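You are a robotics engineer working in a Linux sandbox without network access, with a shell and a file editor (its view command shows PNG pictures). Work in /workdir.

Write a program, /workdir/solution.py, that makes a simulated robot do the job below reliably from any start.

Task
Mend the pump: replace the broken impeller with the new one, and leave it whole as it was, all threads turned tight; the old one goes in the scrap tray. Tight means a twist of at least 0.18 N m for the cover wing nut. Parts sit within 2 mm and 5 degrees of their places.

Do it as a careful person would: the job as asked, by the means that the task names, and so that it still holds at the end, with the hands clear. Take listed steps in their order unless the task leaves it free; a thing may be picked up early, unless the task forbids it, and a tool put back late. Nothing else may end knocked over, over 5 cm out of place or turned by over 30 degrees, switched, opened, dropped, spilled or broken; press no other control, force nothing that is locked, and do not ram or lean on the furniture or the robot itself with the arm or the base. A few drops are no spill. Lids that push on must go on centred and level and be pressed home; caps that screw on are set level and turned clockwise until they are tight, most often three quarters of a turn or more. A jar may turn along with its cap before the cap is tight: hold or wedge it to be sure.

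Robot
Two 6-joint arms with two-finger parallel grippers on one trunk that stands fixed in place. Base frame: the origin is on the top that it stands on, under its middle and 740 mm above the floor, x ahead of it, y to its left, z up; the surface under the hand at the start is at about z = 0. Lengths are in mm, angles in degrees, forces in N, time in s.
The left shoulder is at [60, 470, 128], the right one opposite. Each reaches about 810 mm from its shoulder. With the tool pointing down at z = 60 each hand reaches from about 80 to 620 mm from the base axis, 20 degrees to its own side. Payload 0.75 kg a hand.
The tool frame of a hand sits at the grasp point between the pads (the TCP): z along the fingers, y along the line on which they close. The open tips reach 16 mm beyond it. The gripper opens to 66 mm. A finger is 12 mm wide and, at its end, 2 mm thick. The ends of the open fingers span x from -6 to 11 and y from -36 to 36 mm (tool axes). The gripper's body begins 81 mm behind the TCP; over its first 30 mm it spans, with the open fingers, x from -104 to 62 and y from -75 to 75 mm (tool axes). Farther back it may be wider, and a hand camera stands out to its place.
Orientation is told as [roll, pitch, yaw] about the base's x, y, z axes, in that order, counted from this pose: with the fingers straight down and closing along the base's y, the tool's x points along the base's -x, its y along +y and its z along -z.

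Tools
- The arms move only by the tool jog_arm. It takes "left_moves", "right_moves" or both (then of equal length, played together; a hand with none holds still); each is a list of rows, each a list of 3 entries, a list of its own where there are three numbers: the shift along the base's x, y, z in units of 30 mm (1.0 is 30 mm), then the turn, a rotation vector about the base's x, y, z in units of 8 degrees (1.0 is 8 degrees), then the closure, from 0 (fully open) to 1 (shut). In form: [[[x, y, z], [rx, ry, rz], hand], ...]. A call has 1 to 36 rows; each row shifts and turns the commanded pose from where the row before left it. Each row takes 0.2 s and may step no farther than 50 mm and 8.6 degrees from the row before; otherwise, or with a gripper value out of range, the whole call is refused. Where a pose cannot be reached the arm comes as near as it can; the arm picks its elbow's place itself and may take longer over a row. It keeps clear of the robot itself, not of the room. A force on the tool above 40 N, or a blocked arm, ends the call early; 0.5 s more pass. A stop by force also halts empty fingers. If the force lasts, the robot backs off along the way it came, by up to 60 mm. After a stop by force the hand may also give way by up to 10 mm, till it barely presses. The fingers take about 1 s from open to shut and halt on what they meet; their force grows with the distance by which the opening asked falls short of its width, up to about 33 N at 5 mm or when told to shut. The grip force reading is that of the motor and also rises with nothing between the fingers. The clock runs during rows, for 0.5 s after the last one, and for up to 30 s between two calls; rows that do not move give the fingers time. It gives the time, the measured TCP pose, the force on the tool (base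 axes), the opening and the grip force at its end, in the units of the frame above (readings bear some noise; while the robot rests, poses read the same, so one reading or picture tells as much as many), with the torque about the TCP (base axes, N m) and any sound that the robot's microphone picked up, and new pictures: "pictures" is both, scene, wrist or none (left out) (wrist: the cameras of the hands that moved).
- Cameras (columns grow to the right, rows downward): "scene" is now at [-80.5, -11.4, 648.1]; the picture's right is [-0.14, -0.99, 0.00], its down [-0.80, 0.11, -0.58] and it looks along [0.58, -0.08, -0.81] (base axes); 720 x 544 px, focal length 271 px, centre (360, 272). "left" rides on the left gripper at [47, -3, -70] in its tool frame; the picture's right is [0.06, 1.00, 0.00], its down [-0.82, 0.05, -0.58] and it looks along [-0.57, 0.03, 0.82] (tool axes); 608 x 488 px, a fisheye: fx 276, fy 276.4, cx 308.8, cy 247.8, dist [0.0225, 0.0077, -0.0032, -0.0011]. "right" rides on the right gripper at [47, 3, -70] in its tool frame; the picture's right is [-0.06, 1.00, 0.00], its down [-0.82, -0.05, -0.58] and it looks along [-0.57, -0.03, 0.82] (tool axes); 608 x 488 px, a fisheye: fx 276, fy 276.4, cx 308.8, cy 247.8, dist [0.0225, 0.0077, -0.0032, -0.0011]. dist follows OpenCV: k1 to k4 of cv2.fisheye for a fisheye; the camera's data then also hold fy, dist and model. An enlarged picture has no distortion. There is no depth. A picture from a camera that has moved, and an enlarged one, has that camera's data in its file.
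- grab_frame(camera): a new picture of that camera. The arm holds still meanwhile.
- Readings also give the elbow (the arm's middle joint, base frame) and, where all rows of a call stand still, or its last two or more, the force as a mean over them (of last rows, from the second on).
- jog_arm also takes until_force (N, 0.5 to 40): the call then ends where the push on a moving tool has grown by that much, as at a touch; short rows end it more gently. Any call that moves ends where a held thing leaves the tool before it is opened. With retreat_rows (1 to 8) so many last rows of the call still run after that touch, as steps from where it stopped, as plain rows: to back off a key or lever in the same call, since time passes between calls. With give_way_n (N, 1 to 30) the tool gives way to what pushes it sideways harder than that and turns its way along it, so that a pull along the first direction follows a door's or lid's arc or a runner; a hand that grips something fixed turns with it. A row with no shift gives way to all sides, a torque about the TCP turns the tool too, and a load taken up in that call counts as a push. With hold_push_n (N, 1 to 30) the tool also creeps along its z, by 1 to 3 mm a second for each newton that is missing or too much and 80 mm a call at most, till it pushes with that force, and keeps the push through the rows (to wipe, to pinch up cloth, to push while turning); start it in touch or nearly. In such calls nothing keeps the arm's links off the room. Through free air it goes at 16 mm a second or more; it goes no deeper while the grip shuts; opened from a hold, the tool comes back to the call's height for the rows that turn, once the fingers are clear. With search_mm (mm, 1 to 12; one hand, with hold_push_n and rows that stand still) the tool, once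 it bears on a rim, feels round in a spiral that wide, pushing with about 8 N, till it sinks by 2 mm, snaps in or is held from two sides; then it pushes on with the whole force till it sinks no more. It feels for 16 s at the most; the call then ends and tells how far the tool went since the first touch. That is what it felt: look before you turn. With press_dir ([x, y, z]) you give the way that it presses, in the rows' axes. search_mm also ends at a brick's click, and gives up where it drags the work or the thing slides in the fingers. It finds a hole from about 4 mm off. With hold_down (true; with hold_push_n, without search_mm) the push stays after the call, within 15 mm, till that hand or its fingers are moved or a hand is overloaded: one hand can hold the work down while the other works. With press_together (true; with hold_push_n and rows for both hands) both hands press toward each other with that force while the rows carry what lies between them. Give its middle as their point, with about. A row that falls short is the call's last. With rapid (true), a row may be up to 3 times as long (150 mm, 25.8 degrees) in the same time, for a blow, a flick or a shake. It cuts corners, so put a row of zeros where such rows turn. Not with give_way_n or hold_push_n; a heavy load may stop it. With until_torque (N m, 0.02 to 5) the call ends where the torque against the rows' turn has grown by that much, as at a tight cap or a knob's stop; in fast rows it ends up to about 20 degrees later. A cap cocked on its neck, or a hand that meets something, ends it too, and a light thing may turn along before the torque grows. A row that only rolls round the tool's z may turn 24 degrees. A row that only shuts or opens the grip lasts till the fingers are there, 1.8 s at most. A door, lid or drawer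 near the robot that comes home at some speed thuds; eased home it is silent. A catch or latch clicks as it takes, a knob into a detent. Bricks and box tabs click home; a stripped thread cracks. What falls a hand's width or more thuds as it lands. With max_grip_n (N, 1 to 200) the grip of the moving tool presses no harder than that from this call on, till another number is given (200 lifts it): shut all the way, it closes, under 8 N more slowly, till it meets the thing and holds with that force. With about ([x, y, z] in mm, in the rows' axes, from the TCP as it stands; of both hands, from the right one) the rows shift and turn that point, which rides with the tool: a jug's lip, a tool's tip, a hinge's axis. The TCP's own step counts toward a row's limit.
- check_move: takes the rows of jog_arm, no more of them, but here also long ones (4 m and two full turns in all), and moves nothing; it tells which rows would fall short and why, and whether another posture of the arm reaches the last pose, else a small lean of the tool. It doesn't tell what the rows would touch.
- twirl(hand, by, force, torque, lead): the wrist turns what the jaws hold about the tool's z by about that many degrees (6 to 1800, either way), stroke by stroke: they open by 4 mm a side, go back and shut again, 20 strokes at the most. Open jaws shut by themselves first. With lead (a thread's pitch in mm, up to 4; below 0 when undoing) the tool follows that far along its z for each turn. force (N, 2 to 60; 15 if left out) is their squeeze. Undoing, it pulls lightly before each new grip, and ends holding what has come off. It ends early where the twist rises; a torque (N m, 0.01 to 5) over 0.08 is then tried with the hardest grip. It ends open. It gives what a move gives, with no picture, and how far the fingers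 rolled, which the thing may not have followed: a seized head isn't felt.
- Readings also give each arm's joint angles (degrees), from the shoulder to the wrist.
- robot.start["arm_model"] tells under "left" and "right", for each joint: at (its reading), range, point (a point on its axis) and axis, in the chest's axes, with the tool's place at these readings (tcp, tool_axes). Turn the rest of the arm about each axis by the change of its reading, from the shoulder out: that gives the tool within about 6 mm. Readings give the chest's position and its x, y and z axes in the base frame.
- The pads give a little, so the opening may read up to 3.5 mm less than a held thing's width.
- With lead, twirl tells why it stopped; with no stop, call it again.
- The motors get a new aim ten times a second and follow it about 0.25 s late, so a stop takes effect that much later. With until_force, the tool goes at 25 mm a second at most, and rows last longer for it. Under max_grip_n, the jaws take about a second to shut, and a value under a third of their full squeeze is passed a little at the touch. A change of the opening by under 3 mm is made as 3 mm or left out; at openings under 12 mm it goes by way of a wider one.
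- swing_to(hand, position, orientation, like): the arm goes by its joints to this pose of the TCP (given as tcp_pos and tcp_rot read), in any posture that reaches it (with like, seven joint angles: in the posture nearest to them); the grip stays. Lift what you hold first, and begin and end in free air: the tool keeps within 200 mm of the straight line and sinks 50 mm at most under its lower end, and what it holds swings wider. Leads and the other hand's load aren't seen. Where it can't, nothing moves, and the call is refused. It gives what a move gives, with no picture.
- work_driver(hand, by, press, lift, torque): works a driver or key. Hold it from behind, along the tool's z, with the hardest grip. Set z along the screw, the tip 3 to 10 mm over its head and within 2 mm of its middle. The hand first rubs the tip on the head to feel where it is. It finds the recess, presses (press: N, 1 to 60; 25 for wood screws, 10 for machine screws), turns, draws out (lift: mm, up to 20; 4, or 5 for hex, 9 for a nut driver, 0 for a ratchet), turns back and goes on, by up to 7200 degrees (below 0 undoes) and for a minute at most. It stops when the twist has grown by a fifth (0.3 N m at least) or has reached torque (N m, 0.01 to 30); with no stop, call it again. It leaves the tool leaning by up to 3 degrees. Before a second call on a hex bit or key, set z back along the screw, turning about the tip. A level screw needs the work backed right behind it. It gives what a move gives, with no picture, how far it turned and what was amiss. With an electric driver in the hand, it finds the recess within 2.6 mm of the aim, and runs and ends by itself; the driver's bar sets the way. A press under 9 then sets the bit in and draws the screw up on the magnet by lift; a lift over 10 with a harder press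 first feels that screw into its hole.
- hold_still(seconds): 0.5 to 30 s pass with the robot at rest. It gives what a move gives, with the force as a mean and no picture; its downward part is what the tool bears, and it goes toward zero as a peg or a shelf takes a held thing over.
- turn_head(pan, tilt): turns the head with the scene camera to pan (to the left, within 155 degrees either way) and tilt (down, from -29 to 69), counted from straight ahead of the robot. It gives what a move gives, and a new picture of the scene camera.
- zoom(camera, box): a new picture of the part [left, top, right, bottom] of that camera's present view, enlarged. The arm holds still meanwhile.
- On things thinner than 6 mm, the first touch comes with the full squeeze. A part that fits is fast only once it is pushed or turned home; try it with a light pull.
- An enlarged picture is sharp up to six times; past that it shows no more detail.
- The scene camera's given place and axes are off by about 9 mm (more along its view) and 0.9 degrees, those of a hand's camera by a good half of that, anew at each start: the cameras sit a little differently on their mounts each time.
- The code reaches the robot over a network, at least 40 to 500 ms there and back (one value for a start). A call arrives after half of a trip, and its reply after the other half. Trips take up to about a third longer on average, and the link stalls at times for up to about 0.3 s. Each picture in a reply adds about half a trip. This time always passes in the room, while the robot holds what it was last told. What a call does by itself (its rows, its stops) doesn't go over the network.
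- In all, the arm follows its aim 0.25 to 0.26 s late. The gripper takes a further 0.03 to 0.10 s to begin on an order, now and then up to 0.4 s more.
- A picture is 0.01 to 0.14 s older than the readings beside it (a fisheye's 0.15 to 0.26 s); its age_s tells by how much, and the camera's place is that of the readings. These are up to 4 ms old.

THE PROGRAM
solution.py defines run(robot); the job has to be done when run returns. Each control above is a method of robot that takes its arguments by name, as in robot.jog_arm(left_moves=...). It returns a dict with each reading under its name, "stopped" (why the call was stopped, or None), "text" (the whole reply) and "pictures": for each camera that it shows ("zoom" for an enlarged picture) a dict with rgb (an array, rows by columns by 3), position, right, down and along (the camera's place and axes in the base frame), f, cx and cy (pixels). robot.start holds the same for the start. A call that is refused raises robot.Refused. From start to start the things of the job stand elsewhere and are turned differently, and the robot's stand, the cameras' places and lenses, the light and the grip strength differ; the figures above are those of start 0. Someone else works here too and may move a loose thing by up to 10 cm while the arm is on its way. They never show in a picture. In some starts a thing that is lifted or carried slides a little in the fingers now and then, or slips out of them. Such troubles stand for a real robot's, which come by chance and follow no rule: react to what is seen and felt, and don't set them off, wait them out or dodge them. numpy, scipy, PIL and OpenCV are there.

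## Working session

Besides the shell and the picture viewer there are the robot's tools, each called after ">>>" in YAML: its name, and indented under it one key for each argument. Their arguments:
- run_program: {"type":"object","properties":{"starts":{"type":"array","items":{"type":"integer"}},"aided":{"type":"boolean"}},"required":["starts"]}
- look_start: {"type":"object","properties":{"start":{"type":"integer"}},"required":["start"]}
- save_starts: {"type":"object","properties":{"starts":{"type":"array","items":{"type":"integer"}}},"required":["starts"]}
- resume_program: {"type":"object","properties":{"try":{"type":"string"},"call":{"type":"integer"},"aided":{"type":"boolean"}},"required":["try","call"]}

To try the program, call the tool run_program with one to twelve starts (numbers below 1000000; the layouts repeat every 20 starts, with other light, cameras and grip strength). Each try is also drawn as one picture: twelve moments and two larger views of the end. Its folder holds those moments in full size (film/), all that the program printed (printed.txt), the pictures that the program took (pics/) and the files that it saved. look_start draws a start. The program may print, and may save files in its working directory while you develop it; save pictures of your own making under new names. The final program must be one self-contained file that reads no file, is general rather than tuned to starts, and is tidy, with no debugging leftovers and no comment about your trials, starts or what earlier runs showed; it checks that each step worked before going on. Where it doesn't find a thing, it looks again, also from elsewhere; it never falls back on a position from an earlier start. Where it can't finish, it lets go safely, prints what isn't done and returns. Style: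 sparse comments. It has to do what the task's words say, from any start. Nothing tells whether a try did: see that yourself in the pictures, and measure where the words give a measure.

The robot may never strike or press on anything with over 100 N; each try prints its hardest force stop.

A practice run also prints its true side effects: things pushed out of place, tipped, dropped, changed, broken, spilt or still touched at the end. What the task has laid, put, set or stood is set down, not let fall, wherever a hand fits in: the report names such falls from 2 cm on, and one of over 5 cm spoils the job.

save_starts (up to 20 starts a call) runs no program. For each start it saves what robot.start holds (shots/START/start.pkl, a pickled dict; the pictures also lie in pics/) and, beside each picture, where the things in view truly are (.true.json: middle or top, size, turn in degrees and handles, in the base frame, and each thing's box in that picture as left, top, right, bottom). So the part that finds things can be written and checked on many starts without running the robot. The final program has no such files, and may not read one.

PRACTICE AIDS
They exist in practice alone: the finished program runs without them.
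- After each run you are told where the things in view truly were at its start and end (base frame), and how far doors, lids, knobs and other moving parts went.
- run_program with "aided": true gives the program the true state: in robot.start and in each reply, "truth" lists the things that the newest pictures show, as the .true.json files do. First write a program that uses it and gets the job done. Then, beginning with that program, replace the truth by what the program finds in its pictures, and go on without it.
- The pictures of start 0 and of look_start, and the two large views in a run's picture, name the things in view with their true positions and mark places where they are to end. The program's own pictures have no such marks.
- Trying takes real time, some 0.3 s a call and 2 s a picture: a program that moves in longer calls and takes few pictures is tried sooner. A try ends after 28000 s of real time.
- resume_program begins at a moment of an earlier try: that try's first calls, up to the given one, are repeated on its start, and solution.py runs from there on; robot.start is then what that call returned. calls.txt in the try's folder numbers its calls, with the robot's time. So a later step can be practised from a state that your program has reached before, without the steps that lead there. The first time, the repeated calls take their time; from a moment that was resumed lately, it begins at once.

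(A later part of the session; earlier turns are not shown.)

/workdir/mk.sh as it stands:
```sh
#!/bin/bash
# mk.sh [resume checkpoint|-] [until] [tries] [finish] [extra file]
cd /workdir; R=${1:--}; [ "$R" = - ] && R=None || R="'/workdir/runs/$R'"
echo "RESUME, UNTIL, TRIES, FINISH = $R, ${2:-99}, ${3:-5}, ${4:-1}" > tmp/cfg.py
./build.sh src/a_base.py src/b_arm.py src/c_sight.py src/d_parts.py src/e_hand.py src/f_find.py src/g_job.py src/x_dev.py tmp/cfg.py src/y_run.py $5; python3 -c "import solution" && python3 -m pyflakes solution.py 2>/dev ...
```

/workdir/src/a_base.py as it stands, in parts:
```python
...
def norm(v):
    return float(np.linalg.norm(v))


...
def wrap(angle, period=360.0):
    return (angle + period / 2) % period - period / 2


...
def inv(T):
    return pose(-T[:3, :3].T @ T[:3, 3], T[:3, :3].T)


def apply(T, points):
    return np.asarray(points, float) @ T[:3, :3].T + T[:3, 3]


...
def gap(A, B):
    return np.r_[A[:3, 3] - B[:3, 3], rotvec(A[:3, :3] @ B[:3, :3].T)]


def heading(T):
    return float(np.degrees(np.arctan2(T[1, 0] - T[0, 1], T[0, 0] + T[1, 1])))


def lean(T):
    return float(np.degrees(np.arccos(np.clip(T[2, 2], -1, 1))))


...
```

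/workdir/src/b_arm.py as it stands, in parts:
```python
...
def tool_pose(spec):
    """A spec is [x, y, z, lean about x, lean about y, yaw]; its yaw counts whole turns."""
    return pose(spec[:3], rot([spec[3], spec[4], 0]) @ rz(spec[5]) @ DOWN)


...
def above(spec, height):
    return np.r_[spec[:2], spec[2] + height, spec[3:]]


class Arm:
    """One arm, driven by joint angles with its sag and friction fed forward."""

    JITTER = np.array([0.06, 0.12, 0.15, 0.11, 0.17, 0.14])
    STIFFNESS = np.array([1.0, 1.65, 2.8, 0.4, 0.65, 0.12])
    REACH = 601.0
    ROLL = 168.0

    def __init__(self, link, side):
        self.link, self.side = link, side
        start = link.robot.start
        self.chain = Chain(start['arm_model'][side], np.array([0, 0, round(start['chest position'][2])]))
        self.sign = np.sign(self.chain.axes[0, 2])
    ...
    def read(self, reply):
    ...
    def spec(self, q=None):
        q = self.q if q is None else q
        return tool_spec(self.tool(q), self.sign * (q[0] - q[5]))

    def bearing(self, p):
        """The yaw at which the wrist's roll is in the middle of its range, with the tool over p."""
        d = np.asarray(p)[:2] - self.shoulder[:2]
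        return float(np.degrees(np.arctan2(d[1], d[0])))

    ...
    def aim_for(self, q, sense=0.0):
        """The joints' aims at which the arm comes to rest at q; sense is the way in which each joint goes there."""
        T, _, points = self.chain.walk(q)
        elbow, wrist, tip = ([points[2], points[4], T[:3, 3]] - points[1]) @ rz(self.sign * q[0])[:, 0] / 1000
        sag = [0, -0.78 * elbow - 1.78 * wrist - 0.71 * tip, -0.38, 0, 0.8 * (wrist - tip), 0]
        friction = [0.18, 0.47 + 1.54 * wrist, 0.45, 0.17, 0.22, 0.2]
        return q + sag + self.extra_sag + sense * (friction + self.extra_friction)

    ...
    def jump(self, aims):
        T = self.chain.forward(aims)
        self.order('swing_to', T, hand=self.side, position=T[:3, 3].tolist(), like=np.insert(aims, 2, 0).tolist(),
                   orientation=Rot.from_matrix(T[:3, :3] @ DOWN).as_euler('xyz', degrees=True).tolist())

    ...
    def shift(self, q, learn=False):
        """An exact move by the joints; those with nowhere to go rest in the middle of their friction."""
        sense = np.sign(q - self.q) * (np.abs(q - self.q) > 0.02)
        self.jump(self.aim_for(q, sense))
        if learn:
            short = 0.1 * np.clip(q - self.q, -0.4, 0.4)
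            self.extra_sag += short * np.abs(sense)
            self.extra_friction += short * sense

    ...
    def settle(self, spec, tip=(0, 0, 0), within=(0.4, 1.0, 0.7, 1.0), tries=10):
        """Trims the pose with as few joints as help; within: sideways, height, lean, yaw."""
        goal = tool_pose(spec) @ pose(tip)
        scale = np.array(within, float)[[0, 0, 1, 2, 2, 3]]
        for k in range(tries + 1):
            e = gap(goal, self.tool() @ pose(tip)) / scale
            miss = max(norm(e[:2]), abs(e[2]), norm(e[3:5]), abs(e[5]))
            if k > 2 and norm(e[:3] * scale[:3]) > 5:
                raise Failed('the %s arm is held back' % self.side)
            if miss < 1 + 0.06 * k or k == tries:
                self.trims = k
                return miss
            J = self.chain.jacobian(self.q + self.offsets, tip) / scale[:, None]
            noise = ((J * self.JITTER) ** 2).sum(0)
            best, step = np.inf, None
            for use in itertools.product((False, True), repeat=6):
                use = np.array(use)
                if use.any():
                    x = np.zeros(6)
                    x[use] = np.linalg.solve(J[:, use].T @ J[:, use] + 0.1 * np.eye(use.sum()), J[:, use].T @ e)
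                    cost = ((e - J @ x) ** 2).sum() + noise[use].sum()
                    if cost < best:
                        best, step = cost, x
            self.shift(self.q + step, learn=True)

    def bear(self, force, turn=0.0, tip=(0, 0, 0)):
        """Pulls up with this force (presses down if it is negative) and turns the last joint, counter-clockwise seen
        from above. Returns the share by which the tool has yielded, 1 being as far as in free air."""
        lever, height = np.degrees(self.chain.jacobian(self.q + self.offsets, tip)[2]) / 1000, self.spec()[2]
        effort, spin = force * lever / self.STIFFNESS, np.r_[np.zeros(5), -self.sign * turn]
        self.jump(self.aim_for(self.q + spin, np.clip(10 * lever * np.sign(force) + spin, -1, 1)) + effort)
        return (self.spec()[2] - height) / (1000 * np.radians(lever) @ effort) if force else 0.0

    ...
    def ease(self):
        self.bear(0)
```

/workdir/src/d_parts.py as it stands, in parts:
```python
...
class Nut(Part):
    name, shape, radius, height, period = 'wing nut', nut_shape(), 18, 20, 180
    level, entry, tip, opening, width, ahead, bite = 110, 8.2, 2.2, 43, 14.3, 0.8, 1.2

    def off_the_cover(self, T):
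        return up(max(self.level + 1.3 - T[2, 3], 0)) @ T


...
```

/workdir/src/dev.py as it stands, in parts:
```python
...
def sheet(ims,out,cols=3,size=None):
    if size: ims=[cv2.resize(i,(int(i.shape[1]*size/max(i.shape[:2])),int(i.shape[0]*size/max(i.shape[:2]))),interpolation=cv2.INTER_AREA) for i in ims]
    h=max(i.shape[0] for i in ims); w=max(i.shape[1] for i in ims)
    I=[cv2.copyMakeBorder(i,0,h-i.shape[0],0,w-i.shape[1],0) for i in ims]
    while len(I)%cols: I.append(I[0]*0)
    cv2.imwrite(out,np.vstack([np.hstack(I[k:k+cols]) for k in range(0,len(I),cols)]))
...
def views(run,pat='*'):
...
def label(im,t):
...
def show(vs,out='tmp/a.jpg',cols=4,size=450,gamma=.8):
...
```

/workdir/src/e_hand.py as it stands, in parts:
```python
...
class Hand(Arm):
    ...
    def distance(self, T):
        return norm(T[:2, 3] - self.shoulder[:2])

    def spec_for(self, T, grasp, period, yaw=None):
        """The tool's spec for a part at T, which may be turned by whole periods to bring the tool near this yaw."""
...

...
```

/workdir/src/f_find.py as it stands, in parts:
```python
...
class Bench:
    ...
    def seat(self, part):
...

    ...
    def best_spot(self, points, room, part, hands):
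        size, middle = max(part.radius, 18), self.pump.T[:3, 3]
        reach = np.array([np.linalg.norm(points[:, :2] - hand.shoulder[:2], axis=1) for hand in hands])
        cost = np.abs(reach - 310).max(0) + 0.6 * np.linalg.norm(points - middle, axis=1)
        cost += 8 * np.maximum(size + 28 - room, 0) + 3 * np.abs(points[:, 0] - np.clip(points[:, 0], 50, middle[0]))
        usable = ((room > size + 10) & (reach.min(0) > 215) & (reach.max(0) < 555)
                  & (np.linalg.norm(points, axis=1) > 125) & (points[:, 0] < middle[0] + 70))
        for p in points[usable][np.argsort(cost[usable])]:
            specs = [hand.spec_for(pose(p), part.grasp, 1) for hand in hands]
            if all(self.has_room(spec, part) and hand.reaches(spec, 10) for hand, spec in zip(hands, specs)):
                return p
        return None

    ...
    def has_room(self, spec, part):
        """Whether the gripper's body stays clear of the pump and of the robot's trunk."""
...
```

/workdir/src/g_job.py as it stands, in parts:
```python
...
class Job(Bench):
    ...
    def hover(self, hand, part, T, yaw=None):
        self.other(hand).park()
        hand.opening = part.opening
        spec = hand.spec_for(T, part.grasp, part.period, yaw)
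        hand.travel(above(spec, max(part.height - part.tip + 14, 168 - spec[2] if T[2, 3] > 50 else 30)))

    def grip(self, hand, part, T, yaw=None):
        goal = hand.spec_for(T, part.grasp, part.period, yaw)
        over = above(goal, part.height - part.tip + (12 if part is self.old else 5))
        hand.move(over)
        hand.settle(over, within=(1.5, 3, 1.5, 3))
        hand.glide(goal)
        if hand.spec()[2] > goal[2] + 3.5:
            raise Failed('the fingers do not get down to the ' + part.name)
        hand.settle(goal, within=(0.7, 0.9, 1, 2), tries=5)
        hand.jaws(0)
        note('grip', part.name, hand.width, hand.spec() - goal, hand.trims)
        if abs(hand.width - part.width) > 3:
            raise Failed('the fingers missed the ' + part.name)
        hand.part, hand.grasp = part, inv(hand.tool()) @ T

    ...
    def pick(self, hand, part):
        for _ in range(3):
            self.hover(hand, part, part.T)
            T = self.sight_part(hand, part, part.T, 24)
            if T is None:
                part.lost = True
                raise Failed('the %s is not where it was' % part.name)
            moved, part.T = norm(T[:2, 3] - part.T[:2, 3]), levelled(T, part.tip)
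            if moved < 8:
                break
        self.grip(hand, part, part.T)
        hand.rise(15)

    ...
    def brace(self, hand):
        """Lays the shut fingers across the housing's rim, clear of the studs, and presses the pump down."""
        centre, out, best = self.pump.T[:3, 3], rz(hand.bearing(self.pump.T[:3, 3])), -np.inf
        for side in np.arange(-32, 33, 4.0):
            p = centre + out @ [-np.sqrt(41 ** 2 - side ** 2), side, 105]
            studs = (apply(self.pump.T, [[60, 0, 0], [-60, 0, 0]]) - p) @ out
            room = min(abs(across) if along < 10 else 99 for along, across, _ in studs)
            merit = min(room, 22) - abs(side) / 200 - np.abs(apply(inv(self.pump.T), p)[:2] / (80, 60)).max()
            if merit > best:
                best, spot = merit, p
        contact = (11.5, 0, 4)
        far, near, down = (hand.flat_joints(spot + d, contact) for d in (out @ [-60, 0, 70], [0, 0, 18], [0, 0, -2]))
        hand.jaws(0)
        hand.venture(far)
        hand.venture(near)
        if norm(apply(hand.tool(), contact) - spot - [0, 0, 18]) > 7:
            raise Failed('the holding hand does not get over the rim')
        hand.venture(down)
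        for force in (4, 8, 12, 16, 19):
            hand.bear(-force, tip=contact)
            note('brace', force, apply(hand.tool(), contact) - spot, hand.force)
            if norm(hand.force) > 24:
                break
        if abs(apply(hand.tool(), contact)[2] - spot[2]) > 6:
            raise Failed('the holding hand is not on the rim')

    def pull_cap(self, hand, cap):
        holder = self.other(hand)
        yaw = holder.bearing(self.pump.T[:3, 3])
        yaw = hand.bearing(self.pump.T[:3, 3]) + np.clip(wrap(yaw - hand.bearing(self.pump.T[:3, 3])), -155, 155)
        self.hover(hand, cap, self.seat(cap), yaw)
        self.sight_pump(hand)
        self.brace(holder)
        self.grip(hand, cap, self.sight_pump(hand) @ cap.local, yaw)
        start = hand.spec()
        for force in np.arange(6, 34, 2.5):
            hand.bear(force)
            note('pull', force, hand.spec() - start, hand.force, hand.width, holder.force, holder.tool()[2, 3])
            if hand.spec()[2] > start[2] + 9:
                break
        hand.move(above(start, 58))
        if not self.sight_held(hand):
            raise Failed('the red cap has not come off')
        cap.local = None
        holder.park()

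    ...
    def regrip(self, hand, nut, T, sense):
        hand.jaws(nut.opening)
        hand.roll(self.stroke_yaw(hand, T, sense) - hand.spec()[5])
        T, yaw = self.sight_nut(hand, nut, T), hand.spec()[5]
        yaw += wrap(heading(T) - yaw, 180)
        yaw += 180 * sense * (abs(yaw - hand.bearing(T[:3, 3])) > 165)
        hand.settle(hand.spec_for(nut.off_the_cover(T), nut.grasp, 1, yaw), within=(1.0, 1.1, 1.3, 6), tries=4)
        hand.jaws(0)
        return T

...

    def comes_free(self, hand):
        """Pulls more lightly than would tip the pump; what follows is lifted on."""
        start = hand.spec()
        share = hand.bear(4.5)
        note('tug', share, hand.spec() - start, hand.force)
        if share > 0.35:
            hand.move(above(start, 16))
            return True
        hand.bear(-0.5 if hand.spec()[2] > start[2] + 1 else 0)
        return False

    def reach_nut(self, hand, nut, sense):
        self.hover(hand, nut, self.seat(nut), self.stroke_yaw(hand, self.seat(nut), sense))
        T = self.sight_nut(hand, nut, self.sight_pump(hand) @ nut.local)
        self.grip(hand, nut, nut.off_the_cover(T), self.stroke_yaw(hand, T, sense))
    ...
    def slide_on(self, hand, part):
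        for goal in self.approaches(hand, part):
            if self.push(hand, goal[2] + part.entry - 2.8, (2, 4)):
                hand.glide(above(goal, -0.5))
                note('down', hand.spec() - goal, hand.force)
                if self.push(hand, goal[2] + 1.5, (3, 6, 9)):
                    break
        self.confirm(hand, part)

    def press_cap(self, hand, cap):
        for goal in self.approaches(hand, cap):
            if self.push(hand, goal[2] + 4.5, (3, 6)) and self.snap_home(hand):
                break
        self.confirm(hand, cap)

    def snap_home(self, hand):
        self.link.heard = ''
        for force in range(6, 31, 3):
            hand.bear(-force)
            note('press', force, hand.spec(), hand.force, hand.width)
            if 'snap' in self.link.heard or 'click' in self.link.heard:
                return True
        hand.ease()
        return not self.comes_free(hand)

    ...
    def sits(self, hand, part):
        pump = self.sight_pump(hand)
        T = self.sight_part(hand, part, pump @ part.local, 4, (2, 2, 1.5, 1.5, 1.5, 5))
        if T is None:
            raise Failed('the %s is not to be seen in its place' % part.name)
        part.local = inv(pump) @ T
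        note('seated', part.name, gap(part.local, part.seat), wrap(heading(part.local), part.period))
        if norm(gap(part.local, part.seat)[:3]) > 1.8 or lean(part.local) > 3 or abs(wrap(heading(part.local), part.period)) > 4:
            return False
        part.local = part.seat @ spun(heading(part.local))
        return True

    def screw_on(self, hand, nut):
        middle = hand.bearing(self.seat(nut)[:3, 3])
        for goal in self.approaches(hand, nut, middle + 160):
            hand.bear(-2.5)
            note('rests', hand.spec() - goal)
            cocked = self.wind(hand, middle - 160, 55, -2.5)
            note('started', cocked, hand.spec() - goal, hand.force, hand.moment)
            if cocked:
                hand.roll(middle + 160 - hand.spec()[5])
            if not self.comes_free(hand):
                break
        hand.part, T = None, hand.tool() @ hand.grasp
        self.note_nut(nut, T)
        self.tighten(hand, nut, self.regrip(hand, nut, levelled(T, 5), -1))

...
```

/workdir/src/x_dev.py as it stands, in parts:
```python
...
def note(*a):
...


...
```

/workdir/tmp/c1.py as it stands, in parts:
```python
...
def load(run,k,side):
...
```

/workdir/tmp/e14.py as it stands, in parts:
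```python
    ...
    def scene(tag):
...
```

```bash
cd /workdir; ./lg 031_start5
```

```text
[0 0] STEP 0 find the pump, the new impeller and the scrap tray wall 0
[6 9] examine pump [352.75 61.78 2.] 0.9 [345.62 60.92 14.54] -97 True
[8 9] examine scrap tray [355.69 264.34 2.] 0.59 [356.06 262.02 4.26] 76 True
[10 9] examine new impeller [414.53 -155.06 2.] 0.84 [400.52 -150.14 17.21] 27 True
[26 35] right fingers 0.87
[26 35] right cal 0.84 [-8.39 -27.93 -4.19 -3.85 -2.81 2.94]
[26 35] right cal 0.84 [-0. -0. -0.01 -0. -0.01 0.]
[26 35] right cal 0.79 [0.18 -0.36 0.16 -0.01 0.02 0.18]
[26 35] right cal 0.87 [-0.41 -0.05 -0.21 0.07 0.19 -0.02]
[26 35] right cal 0.83 [-0.18 -0.27 -0.01 0.17 -0.12 0.12]
[26 35] right cal 0.86 [-0.11 -0.08 -0.06 -0. 0.03 0.03]
[26 35] right cal 0.89 [-0.38 0.02 -0.57 0.21 0.06 -0.18]
[26 35] right cal 0.83 [0.06 0.02 0.29 0.16 0.09 0.15]
[26 35] right cal 0.88 [-0.2 0.12 0.29 0.22 0.13 0.24]
[26 35] right cal 0.83 [-0. -0.05 -0.04 -0.09 -0.02 -0.02]
[26 35] right cal 0.79 [0.1 -0.14 -0. -0.07 0. -0.]
[26 35] right cal 0.87 [-0.01 0.1 -0.02 0.05 -0. 0.01]
[26 35] right cal 0.83 [-0.04 -0.09 -0.03 0.14 -0.16 0.08]
[26 35] right cal 0.86 [0. 0.07 0.11 -0.12 0.01 -0.01]
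[26 35] right cal 0.89 [-0.16 -0.14 -0.34 0.06 -0.03 -0.09]
[26 35] right cal 0.83 [0.24 -0.02 0.2 -0.03 -0.02 0.]
[26 35] right cal 0.88 [-0.13 0.23 0.18 0. 0.1 0.05]
[26 35] right misfit 0.51 [-1.31 0. -0.11 3.49 -1.88 2.45] [9.36 15.58 1.01] [-4.4 -0.11 0.58 0.53 -0.07 0.15]
[43 63] left fingers 0.91
[43 63] left cal 0.87 [-20.17 -24.83 -0.17 -1.24 -0.9 -0.91]
[43 63] left cal 0.88 [-0. -0. -0. 0. -0. 0.]
[43 63] left cal 0.91 [-0.08 -0.1 -0.71 0.39 0.47 0.08]
[43 63] left cal 0.82 [0.08 -0.55 0.2 -0.43 -0.32 0.14]
[43 63] left cal 0.83 [0.09 -0.12 -0.6 0.16 -0.65 0.18]
[43 63] left cal 0.89 [0.14 0.33 -0.03 0.04 0.1 0.05]
[43 63] left cal 0.88 [0.01 -0.24 0.39 -0.47 -0.15 0.14]
[43 63] left cal 0.82 [-0.68 0.18 -0.61 0.58 0.36 0.11]
[43 63] left cal 0.83 [-0.3 0.45 -0.77 0.94 0.28 0.34]
[43 63] left cal 0.88 [-0.13 0.09 0.16 0.01 -0.02 -0.05]
[43 63] left cal 0.91 [-0.1 0.01 -0.42 0.05 -0.02 -0.01]
[43 63] left cal 0.82 [0.24 -0.09 0.17 -0. -0.09 0.01]
[43 63] left cal 0.83 [-0.11 -0.04 0. -0.16 -0.05 -0.02]
[43 63] left cal 0.89 [0.15 0.21 0.03 0.09 -0.06 -0.01]
[43 63] left cal 0.87 [0.1 -0.24 0.26 0.02 0.07 0.01]
[43 63] left cal 0.82 [-0.17 0.04 -0.16 0.09 -0.02 -0.01]
[43 63] left cal 0.83 [0.05 0.04 -0.09 0.07 -0.09 0.12]
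[43 63] left misfit 0.56 [0.58 -0.19 0.23 -0.19 1.45 1.39] [28.43 20.5 0.01] [1.89 2.68 9.16 -0.06 -0.45 -0.01]
[43 63] STEP 1 take off the wing nut wall 99
[46 74] pump 0.89 [0.2 -0. 0.38 -0.16 -0.12 -0.01]
[47 74] part wing nut 0.94 [0. 0.07 0.32 -0.1 -0.06 0.1]
[57 83] grip wing nut 14.4 [0.03 0.72 -2.17 0.13 0.33 -0.09] 5
[58 86] stroke 129 14.4 [0.23 0.18 0.29 -0.02 0.04] -0.03 5 z 0.69
[61 90] part wing nut 0.93 [-0.25 0.26 -0.2 -0.21 0.19 -0.82]
[65 96] stroke 180 14.4 [-1.35 -0.55 0.44 0.22 0.29] -0.09 2 z 0.85
[68 100] part wing nut 0.94 [-1.84 -0.09 -0.24 -0.12 0.07 -2.79]
[74 108] stroke 182 14.4 [-1.48 -0.29 0.51 0.15 0.25] -0.09 4 z 1.12
[77 112] part wing nut 0.96 [-1.85 -0.59 0.08 -0.23 0.19 -2.71]
[80 118] stroke 182 14.4 [-1.54 0.23 0.71 0.27 0.48] -0.09 1 z 1.70
[83 122] part wing nut 0.95 [-3.18 -0.5 -0.06 -0.22 0.23 -4.48]
[86 128] stroke 183 14.4 [0.8 1.11 0.67 0.18 -0.01] -0.06 1 z 2.14
[89 132] part wing nut 0.94 [-1.83 -0.15 0.02 -0.28 0.21 -2.84]
[92 137] stroke 183 14.4 [-1.16 0.23 0.69 0.03 0.51] -0.07 1 z 2.68
[95 141] part wing nut 0.94 [-1.85 -1. -1.37 -0.3 0.21 -3.72]
[98 147] stroke 183 14.4 [0.25 0.93 0.54 0.17 0.15] -0.04 1 z 1.81
[101 151] part wing nut 0.95 [-3.11 -0.46 1.01 -0.19 0.23 -2.45]
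[106 158] stroke 184 14.5 [-0.68 0.52 0.88 0.43 0.6] -0.08 3 z 3.33
[109 163] part wing nut 0.94 [-2.25 -0.55 0.46 -0.03 -0.03 -0.05]
[115 170] stroke 181 14.4 [1.01 0.41 0.4 0.01 -0.03] -0.09 4 z 4.30
[118 174] part wing nut 0.98 [0.04 -0.68 0.02 -0.15 0.13 -0.38]
[122 181] stroke 180 14.4 [-3.17 -3. 0.59 -0.37 0.37] -0.11 2 z 4.82
[123 182] tug 0.43 [2.93 0.89 7.29 -0.47 -0.31 0.3] [-2.5 8.1 -17.1]
[126 184] STOPPED jog_arm stopped in row 3 (left hand): the force on the tool passed its limit at 40 N (the readings are from after the stop); the commanded pose is now t
[126 184] TROUBLE stopped in row 3 (left hand): the force on the tool passed its limit at 40 N (the readings are from after the stop); the commanded pose is now the measu
[132 189] STOPPED jog_arm stopped in row 4 (left hand): the force on the tool passed its limit at 40 N (the readings are from after the stop); the commanded pose is now t
[132 189] TROUBLE stopped in row 4 (left hand): the force on the tool passed its limit at 40 N (the readings are from after the stop); the commanded pose is now the measu
[138 193] STOPPED jog_arm stopped in row 1 (left hand): the held thing left the tool; the commanded pose is now the measured one
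[138 193] TROUBLE stopped in row 1 (left hand): the held thing left the tool; the commanded pose is now the measured one
[140 198] END wall 311
```

```bash
cd /workdir; ./lg 031_start6 0 99 "part wing|examine| cal "
```

```text
[0 0] STEP 0 find the pump, the new impeller and the scrap tray wall 0
[26 40] left fingers 0.90
[26 40] left misfit 0.66 [1.02 0. -0.55 1.18 -0.1 0.78] [19.4 13.66 -0.27] [-2.9 -0.1 -4.23 0.21 0.05 -0.01]
[43 72] right fingers 0.88
[43 72] right misfit 0.88 [-0.73 -0.43 0.03 1.7 1.66 1.49] [14. 5.67 -0.72] [-0.68 2.6 -8.21 -0.25 -0.42 -0.05]
[43 72] STEP 1 take off the wing nut wall 106
[47 90] pump 0.89 [1.03 -0.4 0.74 0.07 -0.25 0.02]
[54 98] grip wing nut 14.5 [-0.17 0.24 0.76 0.06 0.16 0.06] 1
[55 100] stroke 142 14.5 [0.53 1.1 0.17 0.27 0.05] -0.05 1 z 1.25
[61 111] stroke 180 14.5 [1.29 1.92 0.43 0.28 -0.18] -0.06 1 z 1.37
[69 124] stroke 181 14.5 [0.4 0.5 0.66 0.07 -0.03] -0.03 3 z 1.74
[74 135] stroke 180 14.5 [-0.18 -0.09 0.54 -0.07 -0.03] -0.08 0 z 2.29
[79 145] stroke 181 14.5 [0.18 0.12 0.46 0.02 -0.09] -0.07 0 z 3.30
[85 156] stroke 180 14.5 [2.47 2. 0.68 0.18 -0.27] -0.06 1 z 3.47
[92 168] stroke 180 14.5 [0.25 0.58 0.47 0.06 -0.14] -0.09 2 z 4.02
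[97 179] stroke 180 14.5 [-0.27 -0.11 0.49 -0.03 -0.06] -0.09 0 z 4.21
[106 194] stroke 180 14.5 [0.6 0.41 0.51 -0.05 -0.26] -0.06 4 z 4.78
[107 195] tug 0.03 [-0.61 -0.39 0.66 -0.07 0.08 0.18] [-1.2 0.8 -14.1]
[113 206] stroke 181 14.5 [0.28 0.78 0.68 0.08 -0.17] -0.06 0 z 5.34
[114 207] tug 0.06 [-0.56 -1.07 1.06 -0.24 -0.03 -0.03] [-2.2 1.3 -12.4]
[123 221] stroke 180 14.5 [1.74 1.44 0.31 0.26 -0.31] -0.07 1 z 6.70
[124 222] tug 0.08 [-0.57 -1.16 1.36 -0.29 -0.02 0.11] [-1.6 1.4 -11.9]
[133 237] stroke 180 14.5 [1. 0.92 0.72 0.13 -0.33] -0.09 1 z 6.60
[134 238] tug 0.03 [-0.39 -0.92 0.64 -0.14 -0.08 0.07] [-2.2 1.2 -10.1]
[143 252] stroke 180 14.5 [0.89 1.17 0.1 0.21 -0.03] -0.02 1 z 6.79
[144 253] tug 0.95 [0.54 -0.71 15.77 -1.63 -0.98 0.04] [-0.1 0.4 -3.9]
[148 260] held wing nut 0.89 [0.13 0.07 0.38 -0.3 -0.42 0.31] width 14.5
[151 263] lay wing nut [-0.01 0.58 0.43 0.2 0.21 0.02]
[155 267] STEP 2 take off the wing nut wall 426
[159 276] pump 0.9 [1.45 -1.14 0.1 0.02 -0.09 1.74]
[166 284] grip wing nut 14.5 [0.29 -0.24 -0.65 -0.06 0.26 0.12] 1
[167 286] stroke 73 14.5 [-1.01 -0.15 0.19 -0.15 0.18] -0.09 1 z 0.42
[173 297] stroke 180 14.5 [-0.99 0.22 0.45 -0.6 0.36] -0.02 1 z 0.66
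[179 308] stroke 180 14.5 [-1.44 -0.14 0.71 -0.55 0.76] -0.1 1 z 1.47
[185 319] stroke 182 13.6 [-3.25 -2.17 0.59 -1. 0.69] -0.07 1 z 1.68
[194 334] stroke 203 13.6 [-2.8 0.07 1.11 -0.17 0.33] -0.06 4 z 1.74
[202 347] stroke 197 13.4 [-0.67 -0.14 1.02 -0.49 0.54] -0.05 3 z 2.65
[211 362] stroke 196 13.4 [-0.19 -0.38 0.92 -0.44 0.19] -0.07 4 z 3.23
[220 376] stroke 196 13.4 [-0.51 -0.57 1.13 -0.42 0.27] -0.07 4 z 3.43
[229 391] stroke 195 13.4 [1.02 -0.73 0.71 -0.35 -0.06] -0.09 4 z 4.20
[238 406] stroke 195 13.4 [-0.12 -0.6 0.99 -0.44 0.17] 0.01 4 z 4.60
[247 420] stroke 196 14.3 [-0.46 0.59 0.28 0.16 0.13] 0.01 4 z 5.03
[248 421] tug 0.02 [0. 0.21 0.29 0.04 0.02 0.1] [1.5 2.5 -12.4]
[257 435] stroke 186 14.4 [-0.43 0.32 0.5 0.1 0.2] -0.04 1 z 5.71
[258 436] tug 0.01 [0.19 0.28 0.21 0.11 0.01 0.12] [1.6 2. -13.3]
[267 450] stroke 185 14.4 [-0.71 0.89 0.2 0.22 0.15] -0.01 1 z 6.07
[268 451] tug 1.00 [0.01 1.47 11.06 1.29 -0.67 0.17] [0.9 2.9 -4.8]
[272 457] held wing nut 0.99 [-0.22 0.01 0.37 0.3 -0.68 2.86] width 14.4
[275 460] lay wing nut [0.49 -0.01 -1.1 0.07 -0.14 0.04]
[279 464] STEP 3 take off the cover wall 788
[282 469] pump 0.79 [3.1 -0.84 -0.04 -0.02 0.04 -3.43]
[288 476] grip cover 31.0 [-0.7 -0.38 1.1 -0.02 0.15 0.02] 1
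[293 484] held cover 0.87 [-0.33 -0.46 -0.45 -0. -0.08 0.19] width 31.0
[296 487] lay cover [-0.2 -0.54 -1.47 0.15 0.01 0.07]
[300 491] part cover 0.84 [-0.67 0.08 -2.17 -0.21 -0.02 0.11]
[300 491] STEP 4 take off the lint screen wall 823
[303 496] pump 0.79 [0.1 0.66 -0.36 -0.58 0.12 -0.08]
[307 502] grip lint screen 12.5 [-0.35 -1. -3.69 -0.55 0.27 -0.11] 0
[312 509] held lint screen 0.91 [-0.01 0.04 -0.86 -0.17 -0.15 0.04] width 12.5
[315 513] lay lint screen [-0.69 -0.47 -2.14 -0.02 -0.03 0.13]
[319 516] part lint screen 0.95 [-0.44 0.44 -3.07 0.07 -0.05 0.2]
[319 516] STEP 5 take off the red cap wall 854
[322 522] pump 0.75 [-0.31 -0.75 -0. -0.15 -0.15 0.04]
[327 531] brace 4 [0.23 0.21 -0.71] [1.9 -4.4 13.2]
[328 532] brace 8 [0.43 0.4 -0.81] [3.5 -5.3 23.1]
[329 533] brace 12 [0.54 0.55 -0.82] [2.3 -2. 34.1]
[330 533] pump 0.75 [-0.12 0.01 0.23 -0.04 -0.2 0.01]
[339 544] grip red cap 16.9 [0.09 0.46 -0.6 -0.09 0.06 -0.09] 5
[340 545] TEXT heard: pop pop
[340 545] pull 6.0 [0.63 1.62 14.76 1.47 -1.01 0.04] [-0.3 1.5 -2.8] 16.9 [4.3 -6.8 33.4] 116.39
[342 546] held red cap 0.98 [-0.63 0.31 -0.27 -0. -0.38 -0.05] width 16.9
[348 557] held red cap 0.9 [-0.12 0.02 0.21 -0.11 0.17 0.] width 16.9
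[351 561] lay red cap [0.15 0.28 -1.92 0.21 0.18 0.15]
[355 564] part red cap 0.98 [-0.36 -0.09 -1.24 0.08 -0.2 -2.36]
[355 564] STEP 6 put the broken impeller in the scrap tray wall 931
[357 569] pump 0.8 [-0.3 0.2 0.29 0.02 -0.12 0.13]
[361 575] grip broken impeller 16.6 [0.38 -0.66 -1.49 -0.09 0.09 0.21] 0
[367 583] held broken impeller 0.83 [0.11 -0.58 -0.18 -0.07 -0.8 -0.01] width 16.6
[370 586] lay broken impeller [-0.1 -0.1 -0.97 0.06 -0.01 -0.02]
[374 589] part broken impeller 0.86 [-0.02 0.31 -0.76 0.09 -0.09 -1.42]
[377 601] part broken impeller 0.9 [1.07 5.68 0.51 -0.02 -0.35 0.13]
[383 609] grip broken impeller 16.0 [-0.79 -0.54 1.75 -0.27 0.12 -0.1] 2
[387 616] tray 0.97 [-0.95 -0.48 1.1 -0.14 -0.02 0.33]
[389 618] held broken impeller 0.82 [-0.32 -0.86 -1.06 -0.16 -0.33 0.49] width 15.8
[392 622] lay broken impeller [0.11 0.61 0.66 0.09 -0.28 0.03]
[396 625] part broken impeller 0.93 [0.01 -0.56 -0.08 -0.18 -0.4 0.15]
[396 625] STEP 7 fit the new impeller wall 1003
[399 633] part new impeller 0.93 [3.72 -3.25 2.55 0.28 -0.51 -0.4]
[403 639] grip new impeller 16.2 [-0.18 -0.27 -1.32 -0.2 0.34 -0.26] 0
[407 646] held new impeller 0.83 [-0.19 -0.04 0.07 -0.06 -0.48 -0.28] width 16.2
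[408 646] pump 0.82 [-0.21 -0.01 0.34 -0.01 -0.17 -0.13]
[419 658] approach new impeller (0, 0) 1.16 5 [0.19 0.09 27.56 0.04 -0.09 0.11] [0.5 0.3 3.5]
[423 662] down [0.91 -0.48 0.47 0.09 -0.13 0.06] [2.1 1.4 10.8]
[427 665] pump 0.7 [0.3 0.04 -0.48 0.04 -0.03 0.15]
[428 665] part new impeller 0.91 [-1.27 -0.05 -1.27 0.09 0.03 3.44]
[428 665] seated new impeller [-0.66 0.18 -0.4 -0.03 -0.17 3.5] 3.50
[428 665] STEP 8 fit the red cap wall 1057
[430 671] part red cap 0.98 [-0.16 0.29 -0.55 -0.01 -0.23 0.03]
[434 676] grip red cap 16.9 [-0.47 -0.43 -1.96 -0.16 -0.07 -0.15] 0
[438 683] held red cap 0.92 [-0.01 0.43 0.39 0.09 0.65 0.08] width 16.9
[439 683] pump 0.85 [0.14 -0.18 0.19 -0. -0.07 -0.1]
[445 690] approach red cap (0, 0) 1.0 0 [0.55 0.02 5.48 0.03 0.09 0.06] [3.7 4.9 14.4]
[447 691] push 3 -3.76 [-2.2 -6.8 5.5] 16.9 [329.8 -52.05 101.89 0.07 0.05 57.18]
[448 692] press 6 [329.97 -52.13 101.62 0.08 0.09 57.16] [-0.6 -1. 20.1] 16.9
[449 693] TEXT heard: snap snap
[449 693] press 9 [330.3 -51.74 100.3 0.2 -0.02 57.16] [3.7 6.1 26.2] 17.0
[453 697] pump 0.78 [-0.12 0.2 0.01 -0.04 -0.15 0.08]
[454 697] part red cap 1.0 [-0.74 0.1 1.16 -0.65 -0.15 0.06]
[454 697] seated red cap [-0.4 0.03 0.32 0.72 0.89 118.17] 0.17
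[454 697] STEP 9 fit the lint screen wall 1101
[456 703] part lint screen 0.95 [0.14 -0.22 0.41 0. -0.02 -0.02]
[460 708] grip lint screen 12.5 [-0.23 -0.08 -1.68 -0.04 0.06 0.02] 0
[464 715] held lint screen 0.85 [0.09 0.29 -0.7 -0.01 0.14 0.06] width 12.5
[465 715] pump 0.85 [-0.19 0.07 0.18 -0.43 -0.06 -0.14]
[474 726] approach lint screen (0, 0) 0.62 4 [0.48 0.38 2.13 0.16 -0.15 -0.18] [2.5 3.4 3.5]
[477 728] down [0.31 0.16 0.87 0.12 -0.08 0.15] [-1.2 -1.8 1.9]
[481 732] pump 0.76 [-0.17 0.23 -0.81 -0.29 -0.5 -0.37]
[482 732] part lint screen 0.94 [-0.42 -0.14 -2.39 0.35 0.05 0.45]
[482 732] seated lint screen [-0.55 0.36 -1.75 0.13 -0.33 0.62] 0.61
[482 732] TROUBLE the lint screen does not sit in its place
[487 738] pump 0.75 [0.45 0.21 0.91 -0.43 -0.12 0.23]
[488 738] part lint screen 0.94 [-0.08 0.08 0.48 0.13 -0.08 -0.24]
[488 738] seated lint screen [-0.5 0.46 -1.27 0.1 -0.48 0.38] 0.37
[488 738] STEP 10 fit the cover wall 1153
[490 744] part cover 0.24 [-2.12 23.02 -0.13 0.37 -0.41 3.33]
[490 744] TROUBLE the cover is not where it was
[515 785] TEXT right hand out of reach, approached as far as the arm can: row 20 (row 20: the arm would meet the robot's body; short by 26.0 mm and 0.0 degrees) None
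[516 785] part cover 0.89 [0.37 -7.5 -2.5 -0.27 -0.04 -0.34]
[517 785] TROUBLE it found no way there; nothing moved
[525 796] TEXT right hand out of reach, approached as far as the arm can: row 4 (row 4: the arm would meet the robot's body; short by 26.0 mm and 0.0 degrees) None
[526 796] part cover 0.9 [0.04 -0.03 -0. -0.22 -0.05 0.01]
[527 796] TROUBLE it found no way there; nothing moved
[535 808] END wall 1236
```

```bash
cd /workdir; ./lg 031_start6 2 2 | grep "part wing" | head -12; python3 - <<'E'
import sys;sys.path.insert(0,'tmp')
from c1 import *
vs=[v for v in views('031_start6','part') if v.name[:4] in('0182','0188','0197','0490','0516')]+[v for v in views('031_start6','spot') if 270<int(v.name[:4])<295]
print([v.name for v in vs]); show(vs[:8],cols=4,size=450)
E
```

```text
[160 276] part wing nut 0.89 [0.02 0.08 0.32 0.21 -0.16 -0.11]
[170 291] part wing nut 0.93 [-0.01 -0.01 0.04 -0.08 -0.33 0.02]
[176 302] part wing nut 0.93 [-0.13 -0.43 0.31 -0.06 -0.38 -1.77]
[182 312] part wing nut 0.91 [-0.88 -0.83 -0.29 -0.16 -0.36 -3.1]
[188 323] part wing nut 0.93 [-1.73 -4.15 -0.45 0.17 -0.23 -32.88]
[197 338] part wing nut 0.91 [-1.75 -1.5 0.35 -0.1 -0.29 -10.36]
[205 352] part wing nut 0.95 [-0.81 -0.69 0.03 0. -0.27 -16.06]
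[214 367] part wing nut 0.95 [-0.51 -0.18 -0.34 0.01 -0.29 -15.25]
[223 381] part wing nut 0.95 [-1.16 -0.85 0.22 -0.03 -0.24 -15.5]
[232 396] part wing nut 0.96 [-0.19 0.03 -0.14 0.05 -0.24 -15.13]
[241 410] part wing nut 0.92 [-0.62 -0.4 -0.12 0.03 -0.25 -15.31]
[252 427] part wing nut 0.94 [-0.09 -0.17 0.14 -0.11 -0.29 -4.31]
['0182_part', '0188_part', '0197_part', '0490_part', '0516_part', '0280_spot', '0291_spot']
```

View /workdir/tmp/a.jpg

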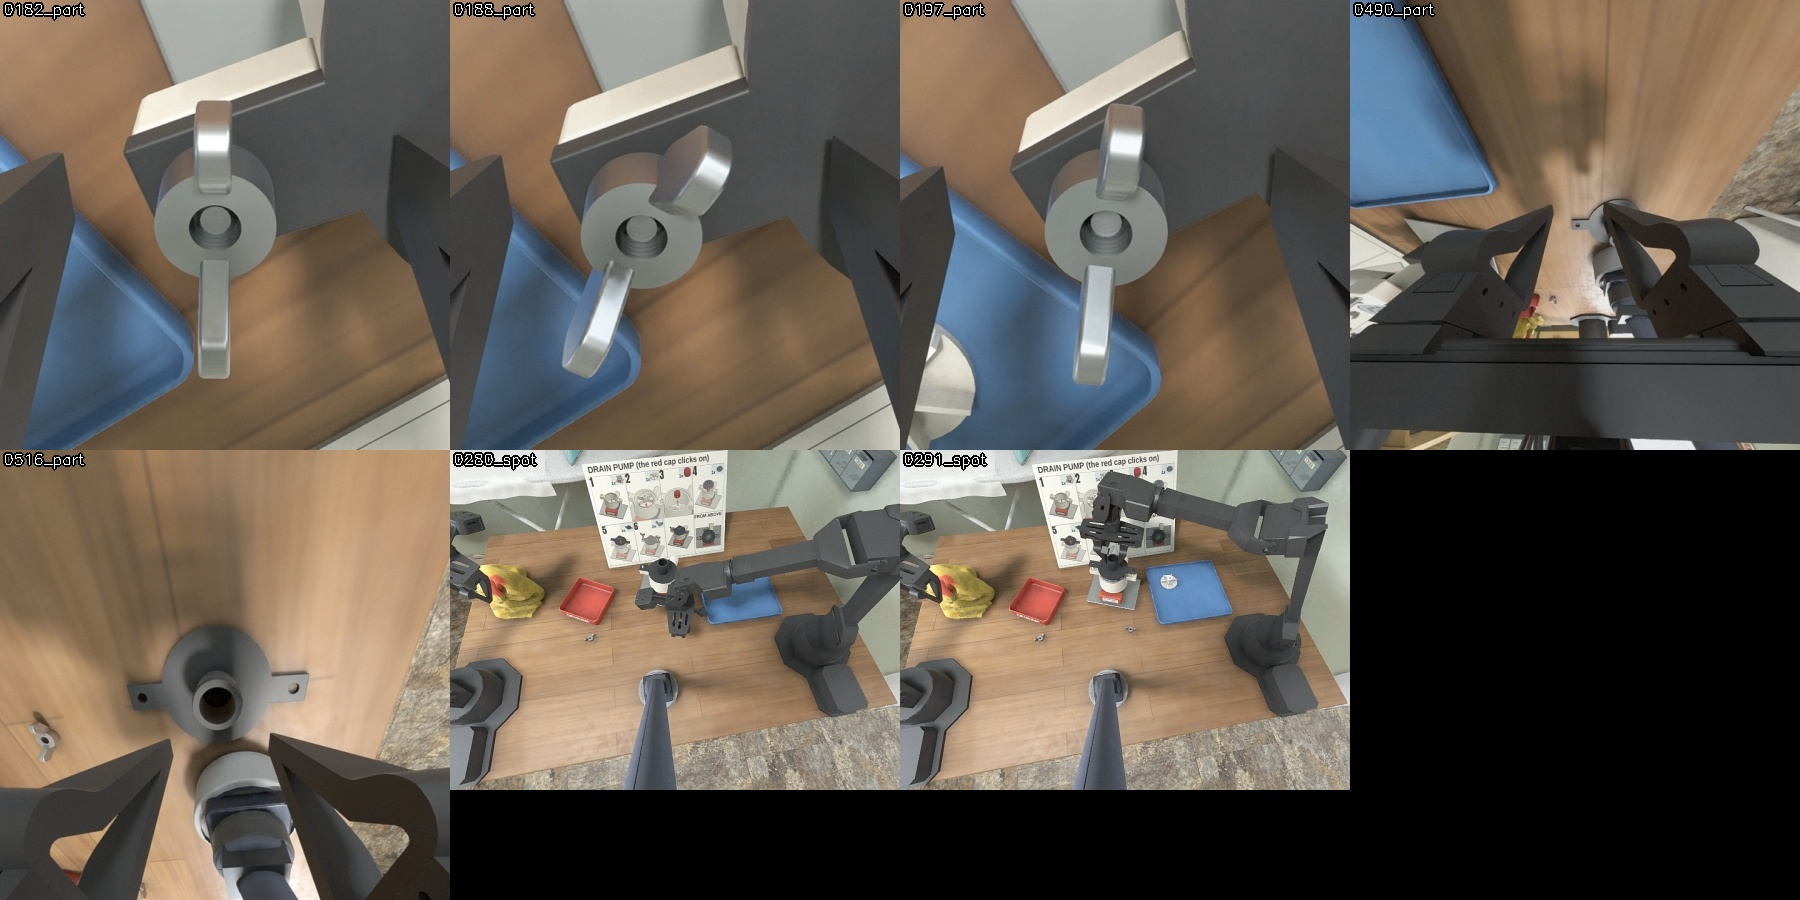

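```bash
cd /workdir; grep -n "TEXT" runs/031_start6/log.txt | head; python3 - <<'E'
import sys;sys.path.insert(0,'tmp')
from c1 import *
vs=[v for v in views('031_start6','spot')]
ims=[]
for v in vs[:8]:
    b=v.extra['bare'];im=cv2.resize((b[::-1,::-1]*200).astype(np.uint8),None,fx=2,fy=2,interpolation=0);ims.append(label(cv2.cvtColor(im,cv2.COLOR_GRAY2BGR),v.name))
sheet(ims,'tmp/a.jpg',4)
E
sed -n 487,492p runs/031_start6/calls.txt
```

```text
139:[340 545] TEXT heard: pop pop
178:[449 693] TEXT heard: snap snap
216:[515 785] TEXT right hand out of reach, approached as far as the arm can: row 20 (row 20: the arm would meet the robot's body; short by 26.0 mm and 0.0 degrees) None
219:[525 796] TEXT right hand out of reach, approached as far as the arm can: row 4 (row 4: the arm would meet the robot's body; short by 26.0 mm and 0.0 degrees) None
487 737.8 s grab_frame
488 738.9 s zoom
489 743.7 s jog_arm
490 744.0 s zoom
491 745.8 s swing_to
492 746.7 s swing_to
```

View /workdir/tmp/a.jpg

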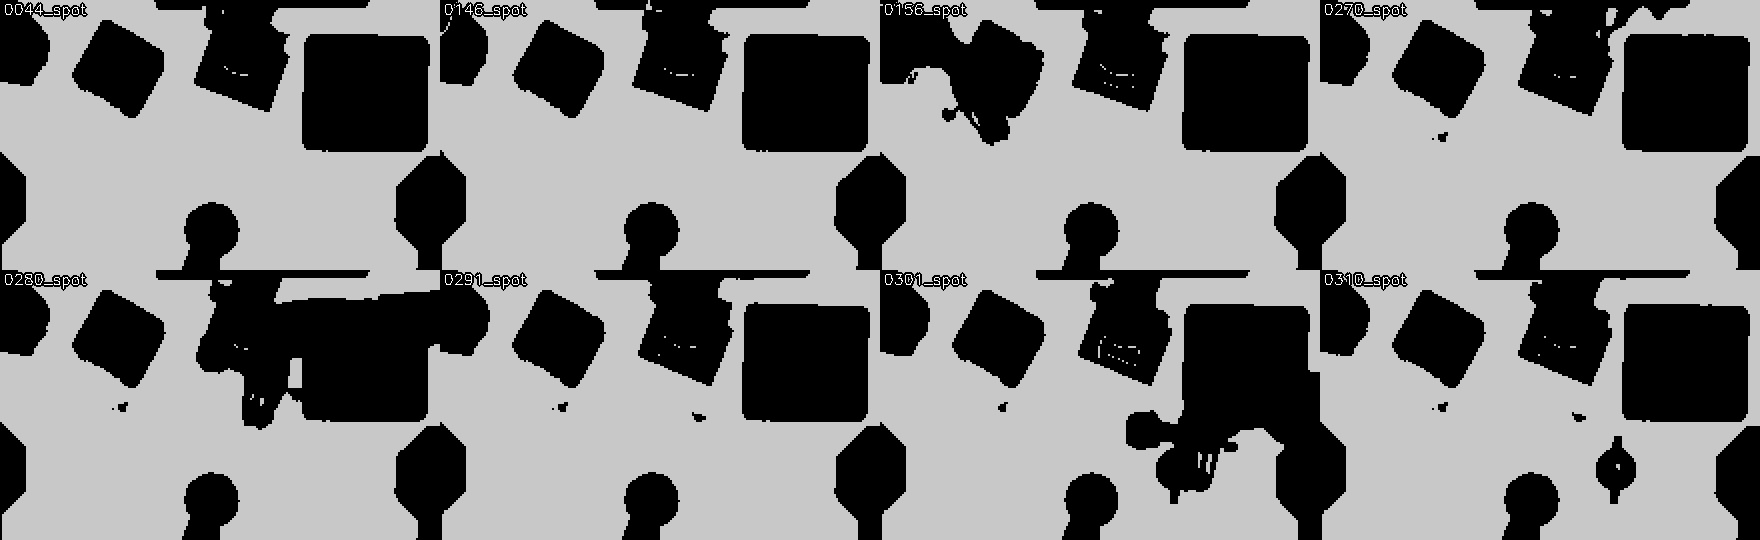

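```bash
cd /workdir; cat > tmp/ed.py <<'E'
import re
class F:
    def __init__(s,name): s.p='/workdir/src/'+name+'.py'; s.t=open(s.p).read()
    def sub(s,a,b,n=1):
        assert s.t.count(a)>=1,('missing',a); assert n==0 or s.t.count(a)==n,('count',a,s.t.count(a)); s.t=s.t.replace(a,b); return s
    def span(s,name):
        a=s.t.index('    def %s('%name); m=re.search(r'\n+(    def |def |class )',s.t[a+5:]); return a,(a+5+m.start() if m else len(s.t.rstrip('\n')))
    def rep(s,name,new):
        a,b=s.span(name); new=new.strip('\n')
        s.t=s.t[:a]+new+s.t[b:] if new else s.t[:a].rstrip('\n')+s.t[b:]; return s
    def before(s,name,new):
        a,_=s.span(name); s.t=s.t[:a]+new.strip('\n')+'\n\n'+s.t[a:]; return s
    def save(s): open(s.p,'w').write(s.t)
E
python3 - <<'E'
import sys;sys.path.insert(0,'tmp')
from ed import F
f=F('b_arm')
f.sub("[1.0, 1.65, 2.8, 0.4, 0.65, 0.12]","[2.3, 3.8, 6.4, 0.9, 1.5, 0.3]")
f.sub("d = np.asarray(p)[:2] - self.shoulder[:2]","d = np.asarray(p)[:2] - (self.shoulder + self.base)[:2]")
f.sub("        self.jump(self.aim_for(q, sense))\n        if learn:","        before = self.q\n        self.jump(self.aim_for(q, sense))\n        if learn:\n            note('trim', q - before, self.q - q, self.extra_sag[1:3], self.extra_friction[1:3])")
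f.sub("self.trims = k\n","self.trims = k\n                note('settled', k, e * scale)\n")
f.save()
f=F('e_hand')
f.sub("return norm(T[:2, 3] - self.shoulder[:2])","return norm(T[:2, 3] - (self.shoulder + self.base)[:2])")
f.save()
f=F('d_parts'); f.sub("43, 14.3, 0.8, 1.2","43, 14.3, 0.1, 1.2").save()
f=F('f_find')
f.sub("np.linalg.norm(points[:, :2] - hand.shoulder[:2], axis=1)","np.linalg.norm((points - hand.shoulder - hand.base)[:, :2], axis=1)")
f.sub("self.has_room(spec, part) and hand.reaches","self.clearance(hand, spec) > 0 and hand.reaches")
f.rep('has_room','''
    def clearance(self, hand, spec, lid=None):
        """How far the gripper's body stays from the pump and from the head's post."""
        nuts = [((nut.seat[0, 3], 0, 120 if nut.local is None else 138), 22) for nut in self.nuts]
        posts = nuts + [((0, 0, 108), 50), ((0, 0, 126 if self.cover.local is None else 148), 24)]
        gaps = []
        for top, radius in [(apply(self.pump.T, p), r) for p, r in posts] + [(hand.base + [0, 0, 700], 40)]:
            p = apply(inv(tool_pose(spec)), top)
            gaps.append(max(p[2] + 81, norm(p[:2] - np.clip(p[:2], (-104, -75), (62, 75))) - radius))
        return min(gaps)

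    def stance(self, hand, part, T, near):
        """The yaw at which there is room to grip a part on the table."""
        def cost(period, spec):
            return max(-self.clearance(hand, spec), 0) + abs(spec[5] - near) / 100 + 3 * (period != part.period)

        middle = hand.bearing(T[:3, 3])
        ways = [(period, hand.spec_for(T, part.grasp, period, yaw)) for yaw in np.r_[near, middle + np.arange(-150, 151, 15)]
                for period in (part.period, 180 if isinstance(part, Nut) else 1)]
        return min((way for way in ways if abs(way[1][5] - middle) < 163), key=lambda way: cost(*way))[1][5]
'''.replace(", lid=None",""))
f.save()
f=F('g_job')
f.sub("spec = hand.spec_for(T, part.grasp, part.period, yaw)","spec = hand.spec_for(T, part.grasp, part.period if yaw is None else 1, yaw)")
f.sub("goal = hand.spec_for(T, part.grasp, part.period, yaw)\n        over = above(goal, part.height","goal = hand.spec_for(T, part.grasp, part.period if yaw is None else 1, yaw)\n        over = above(goal, part.height")
f.sub("within=(0.7, 0.9, 1, 2), tries=5)\n","within=(0.7, 1.1, 1, 2), tries=5)\n        hand.ease()\n")
f.sub("within=(1.0, 1.1, 1.3, 6), tries=4)\n","within=(0.8, 1.1, 1.3, 6), tries=6)\n        hand.ease()\n")
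f.sub("            self.hover(hand, part, part.T)\n","            self.hover(hand, part, part.T, self.stance(hand, part, part.T, hand.bearing(part.T[:3, 3])))\n")
f.sub("self.grip(hand, part, part.T)\n","self.grip(hand, part, part.T, self.stance(hand, part, part.T, hand.spec()[5]))\n")
f.sub("for force in (4, 8, 12, 16, 19):","for force in (8, 15, 20, 24):").sub("if norm(hand.force) > 24:","if norm(hand.force) > 25:")
f.sub("np.arange(6, 34, 2.5)","range(9, 38, 4)")
f.rep('comes_free','''
    def comes_free(self, hand):
        """Pulls more lightly than would tip the pump, and on for as long as the tool follows."""
        start = hand.spec()
        while hand.spec()[2] < start[2] + 10:
            share = hand.bear(6.5)
            note('tug', share, hand.spec() - start, hand.force)
            if share < 0.3 or hand.force[2] < -11:
                if hand.spec()[2] > start[2] + 1.5:
                    hand.bear(-2)
                hand.ease()
                return False
        return True
''')
f.sub("(2, 4))","(3, 6))").sub("(3, 6, 9))","(5, 9, 13))").sub("goal[2] + 4.5, (3, 6))","goal[2] + 4.5, (4, 8))").sub("range(6, 31, 3)","range(10, 35, 4)")
f.sub("hand.bear(-2.5)\n","hand.bear(-3.5)\n").sub("55, -2.5)","55, -3.5)")
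f.sub('''        if norm(gap(part.local, part.seat)[:3]) > 1.8 or lean(part.local) > 3 or abs(wrap(heading(part.local), part.period)) > 4:
            return False
''','''        off, turned = gap(part.local, part.seat), part is not self.new and abs(wrap(heading(part.local), part.period)) > 4.5
        if norm(off[:2]) > 1.8 or not -4 < off[2] < 1.7 or lean(part.local) > 3 or turned:
            return False
''')
f.save()
E
./mk.sh 031_start6/ck_02.pkl 3 2 0; grep CHECKP runs/031_start6/log.txt | head -3;  python3 - <<'E'
import json,glob,numpy as np
for k in range(20):
    t=json.load(open(sorted(glob.glob('shots/%d/pics/*scene.true.json'%k))[0]))
    t=t if isinstance(t,list) else t.get('things',t)
    out=[]
    for o in t:
        if o['name'] in('cover wing nut','pump cover'):
            p=np.array(o['middle'][:2]);out.append(sorted(int(np.linalg.norm(p-[60,s*470])) for s in(1,-1)))
    print(k,out)
E
```

```text
[43 72] CHECKPOINT 01
[155 267] CHECKPOINT 02
[279 464] CHECKPOINT 03Traceback (most recent call last):
  File "<stdin>", line 8, in <module>
KeyError: 'middle'
```

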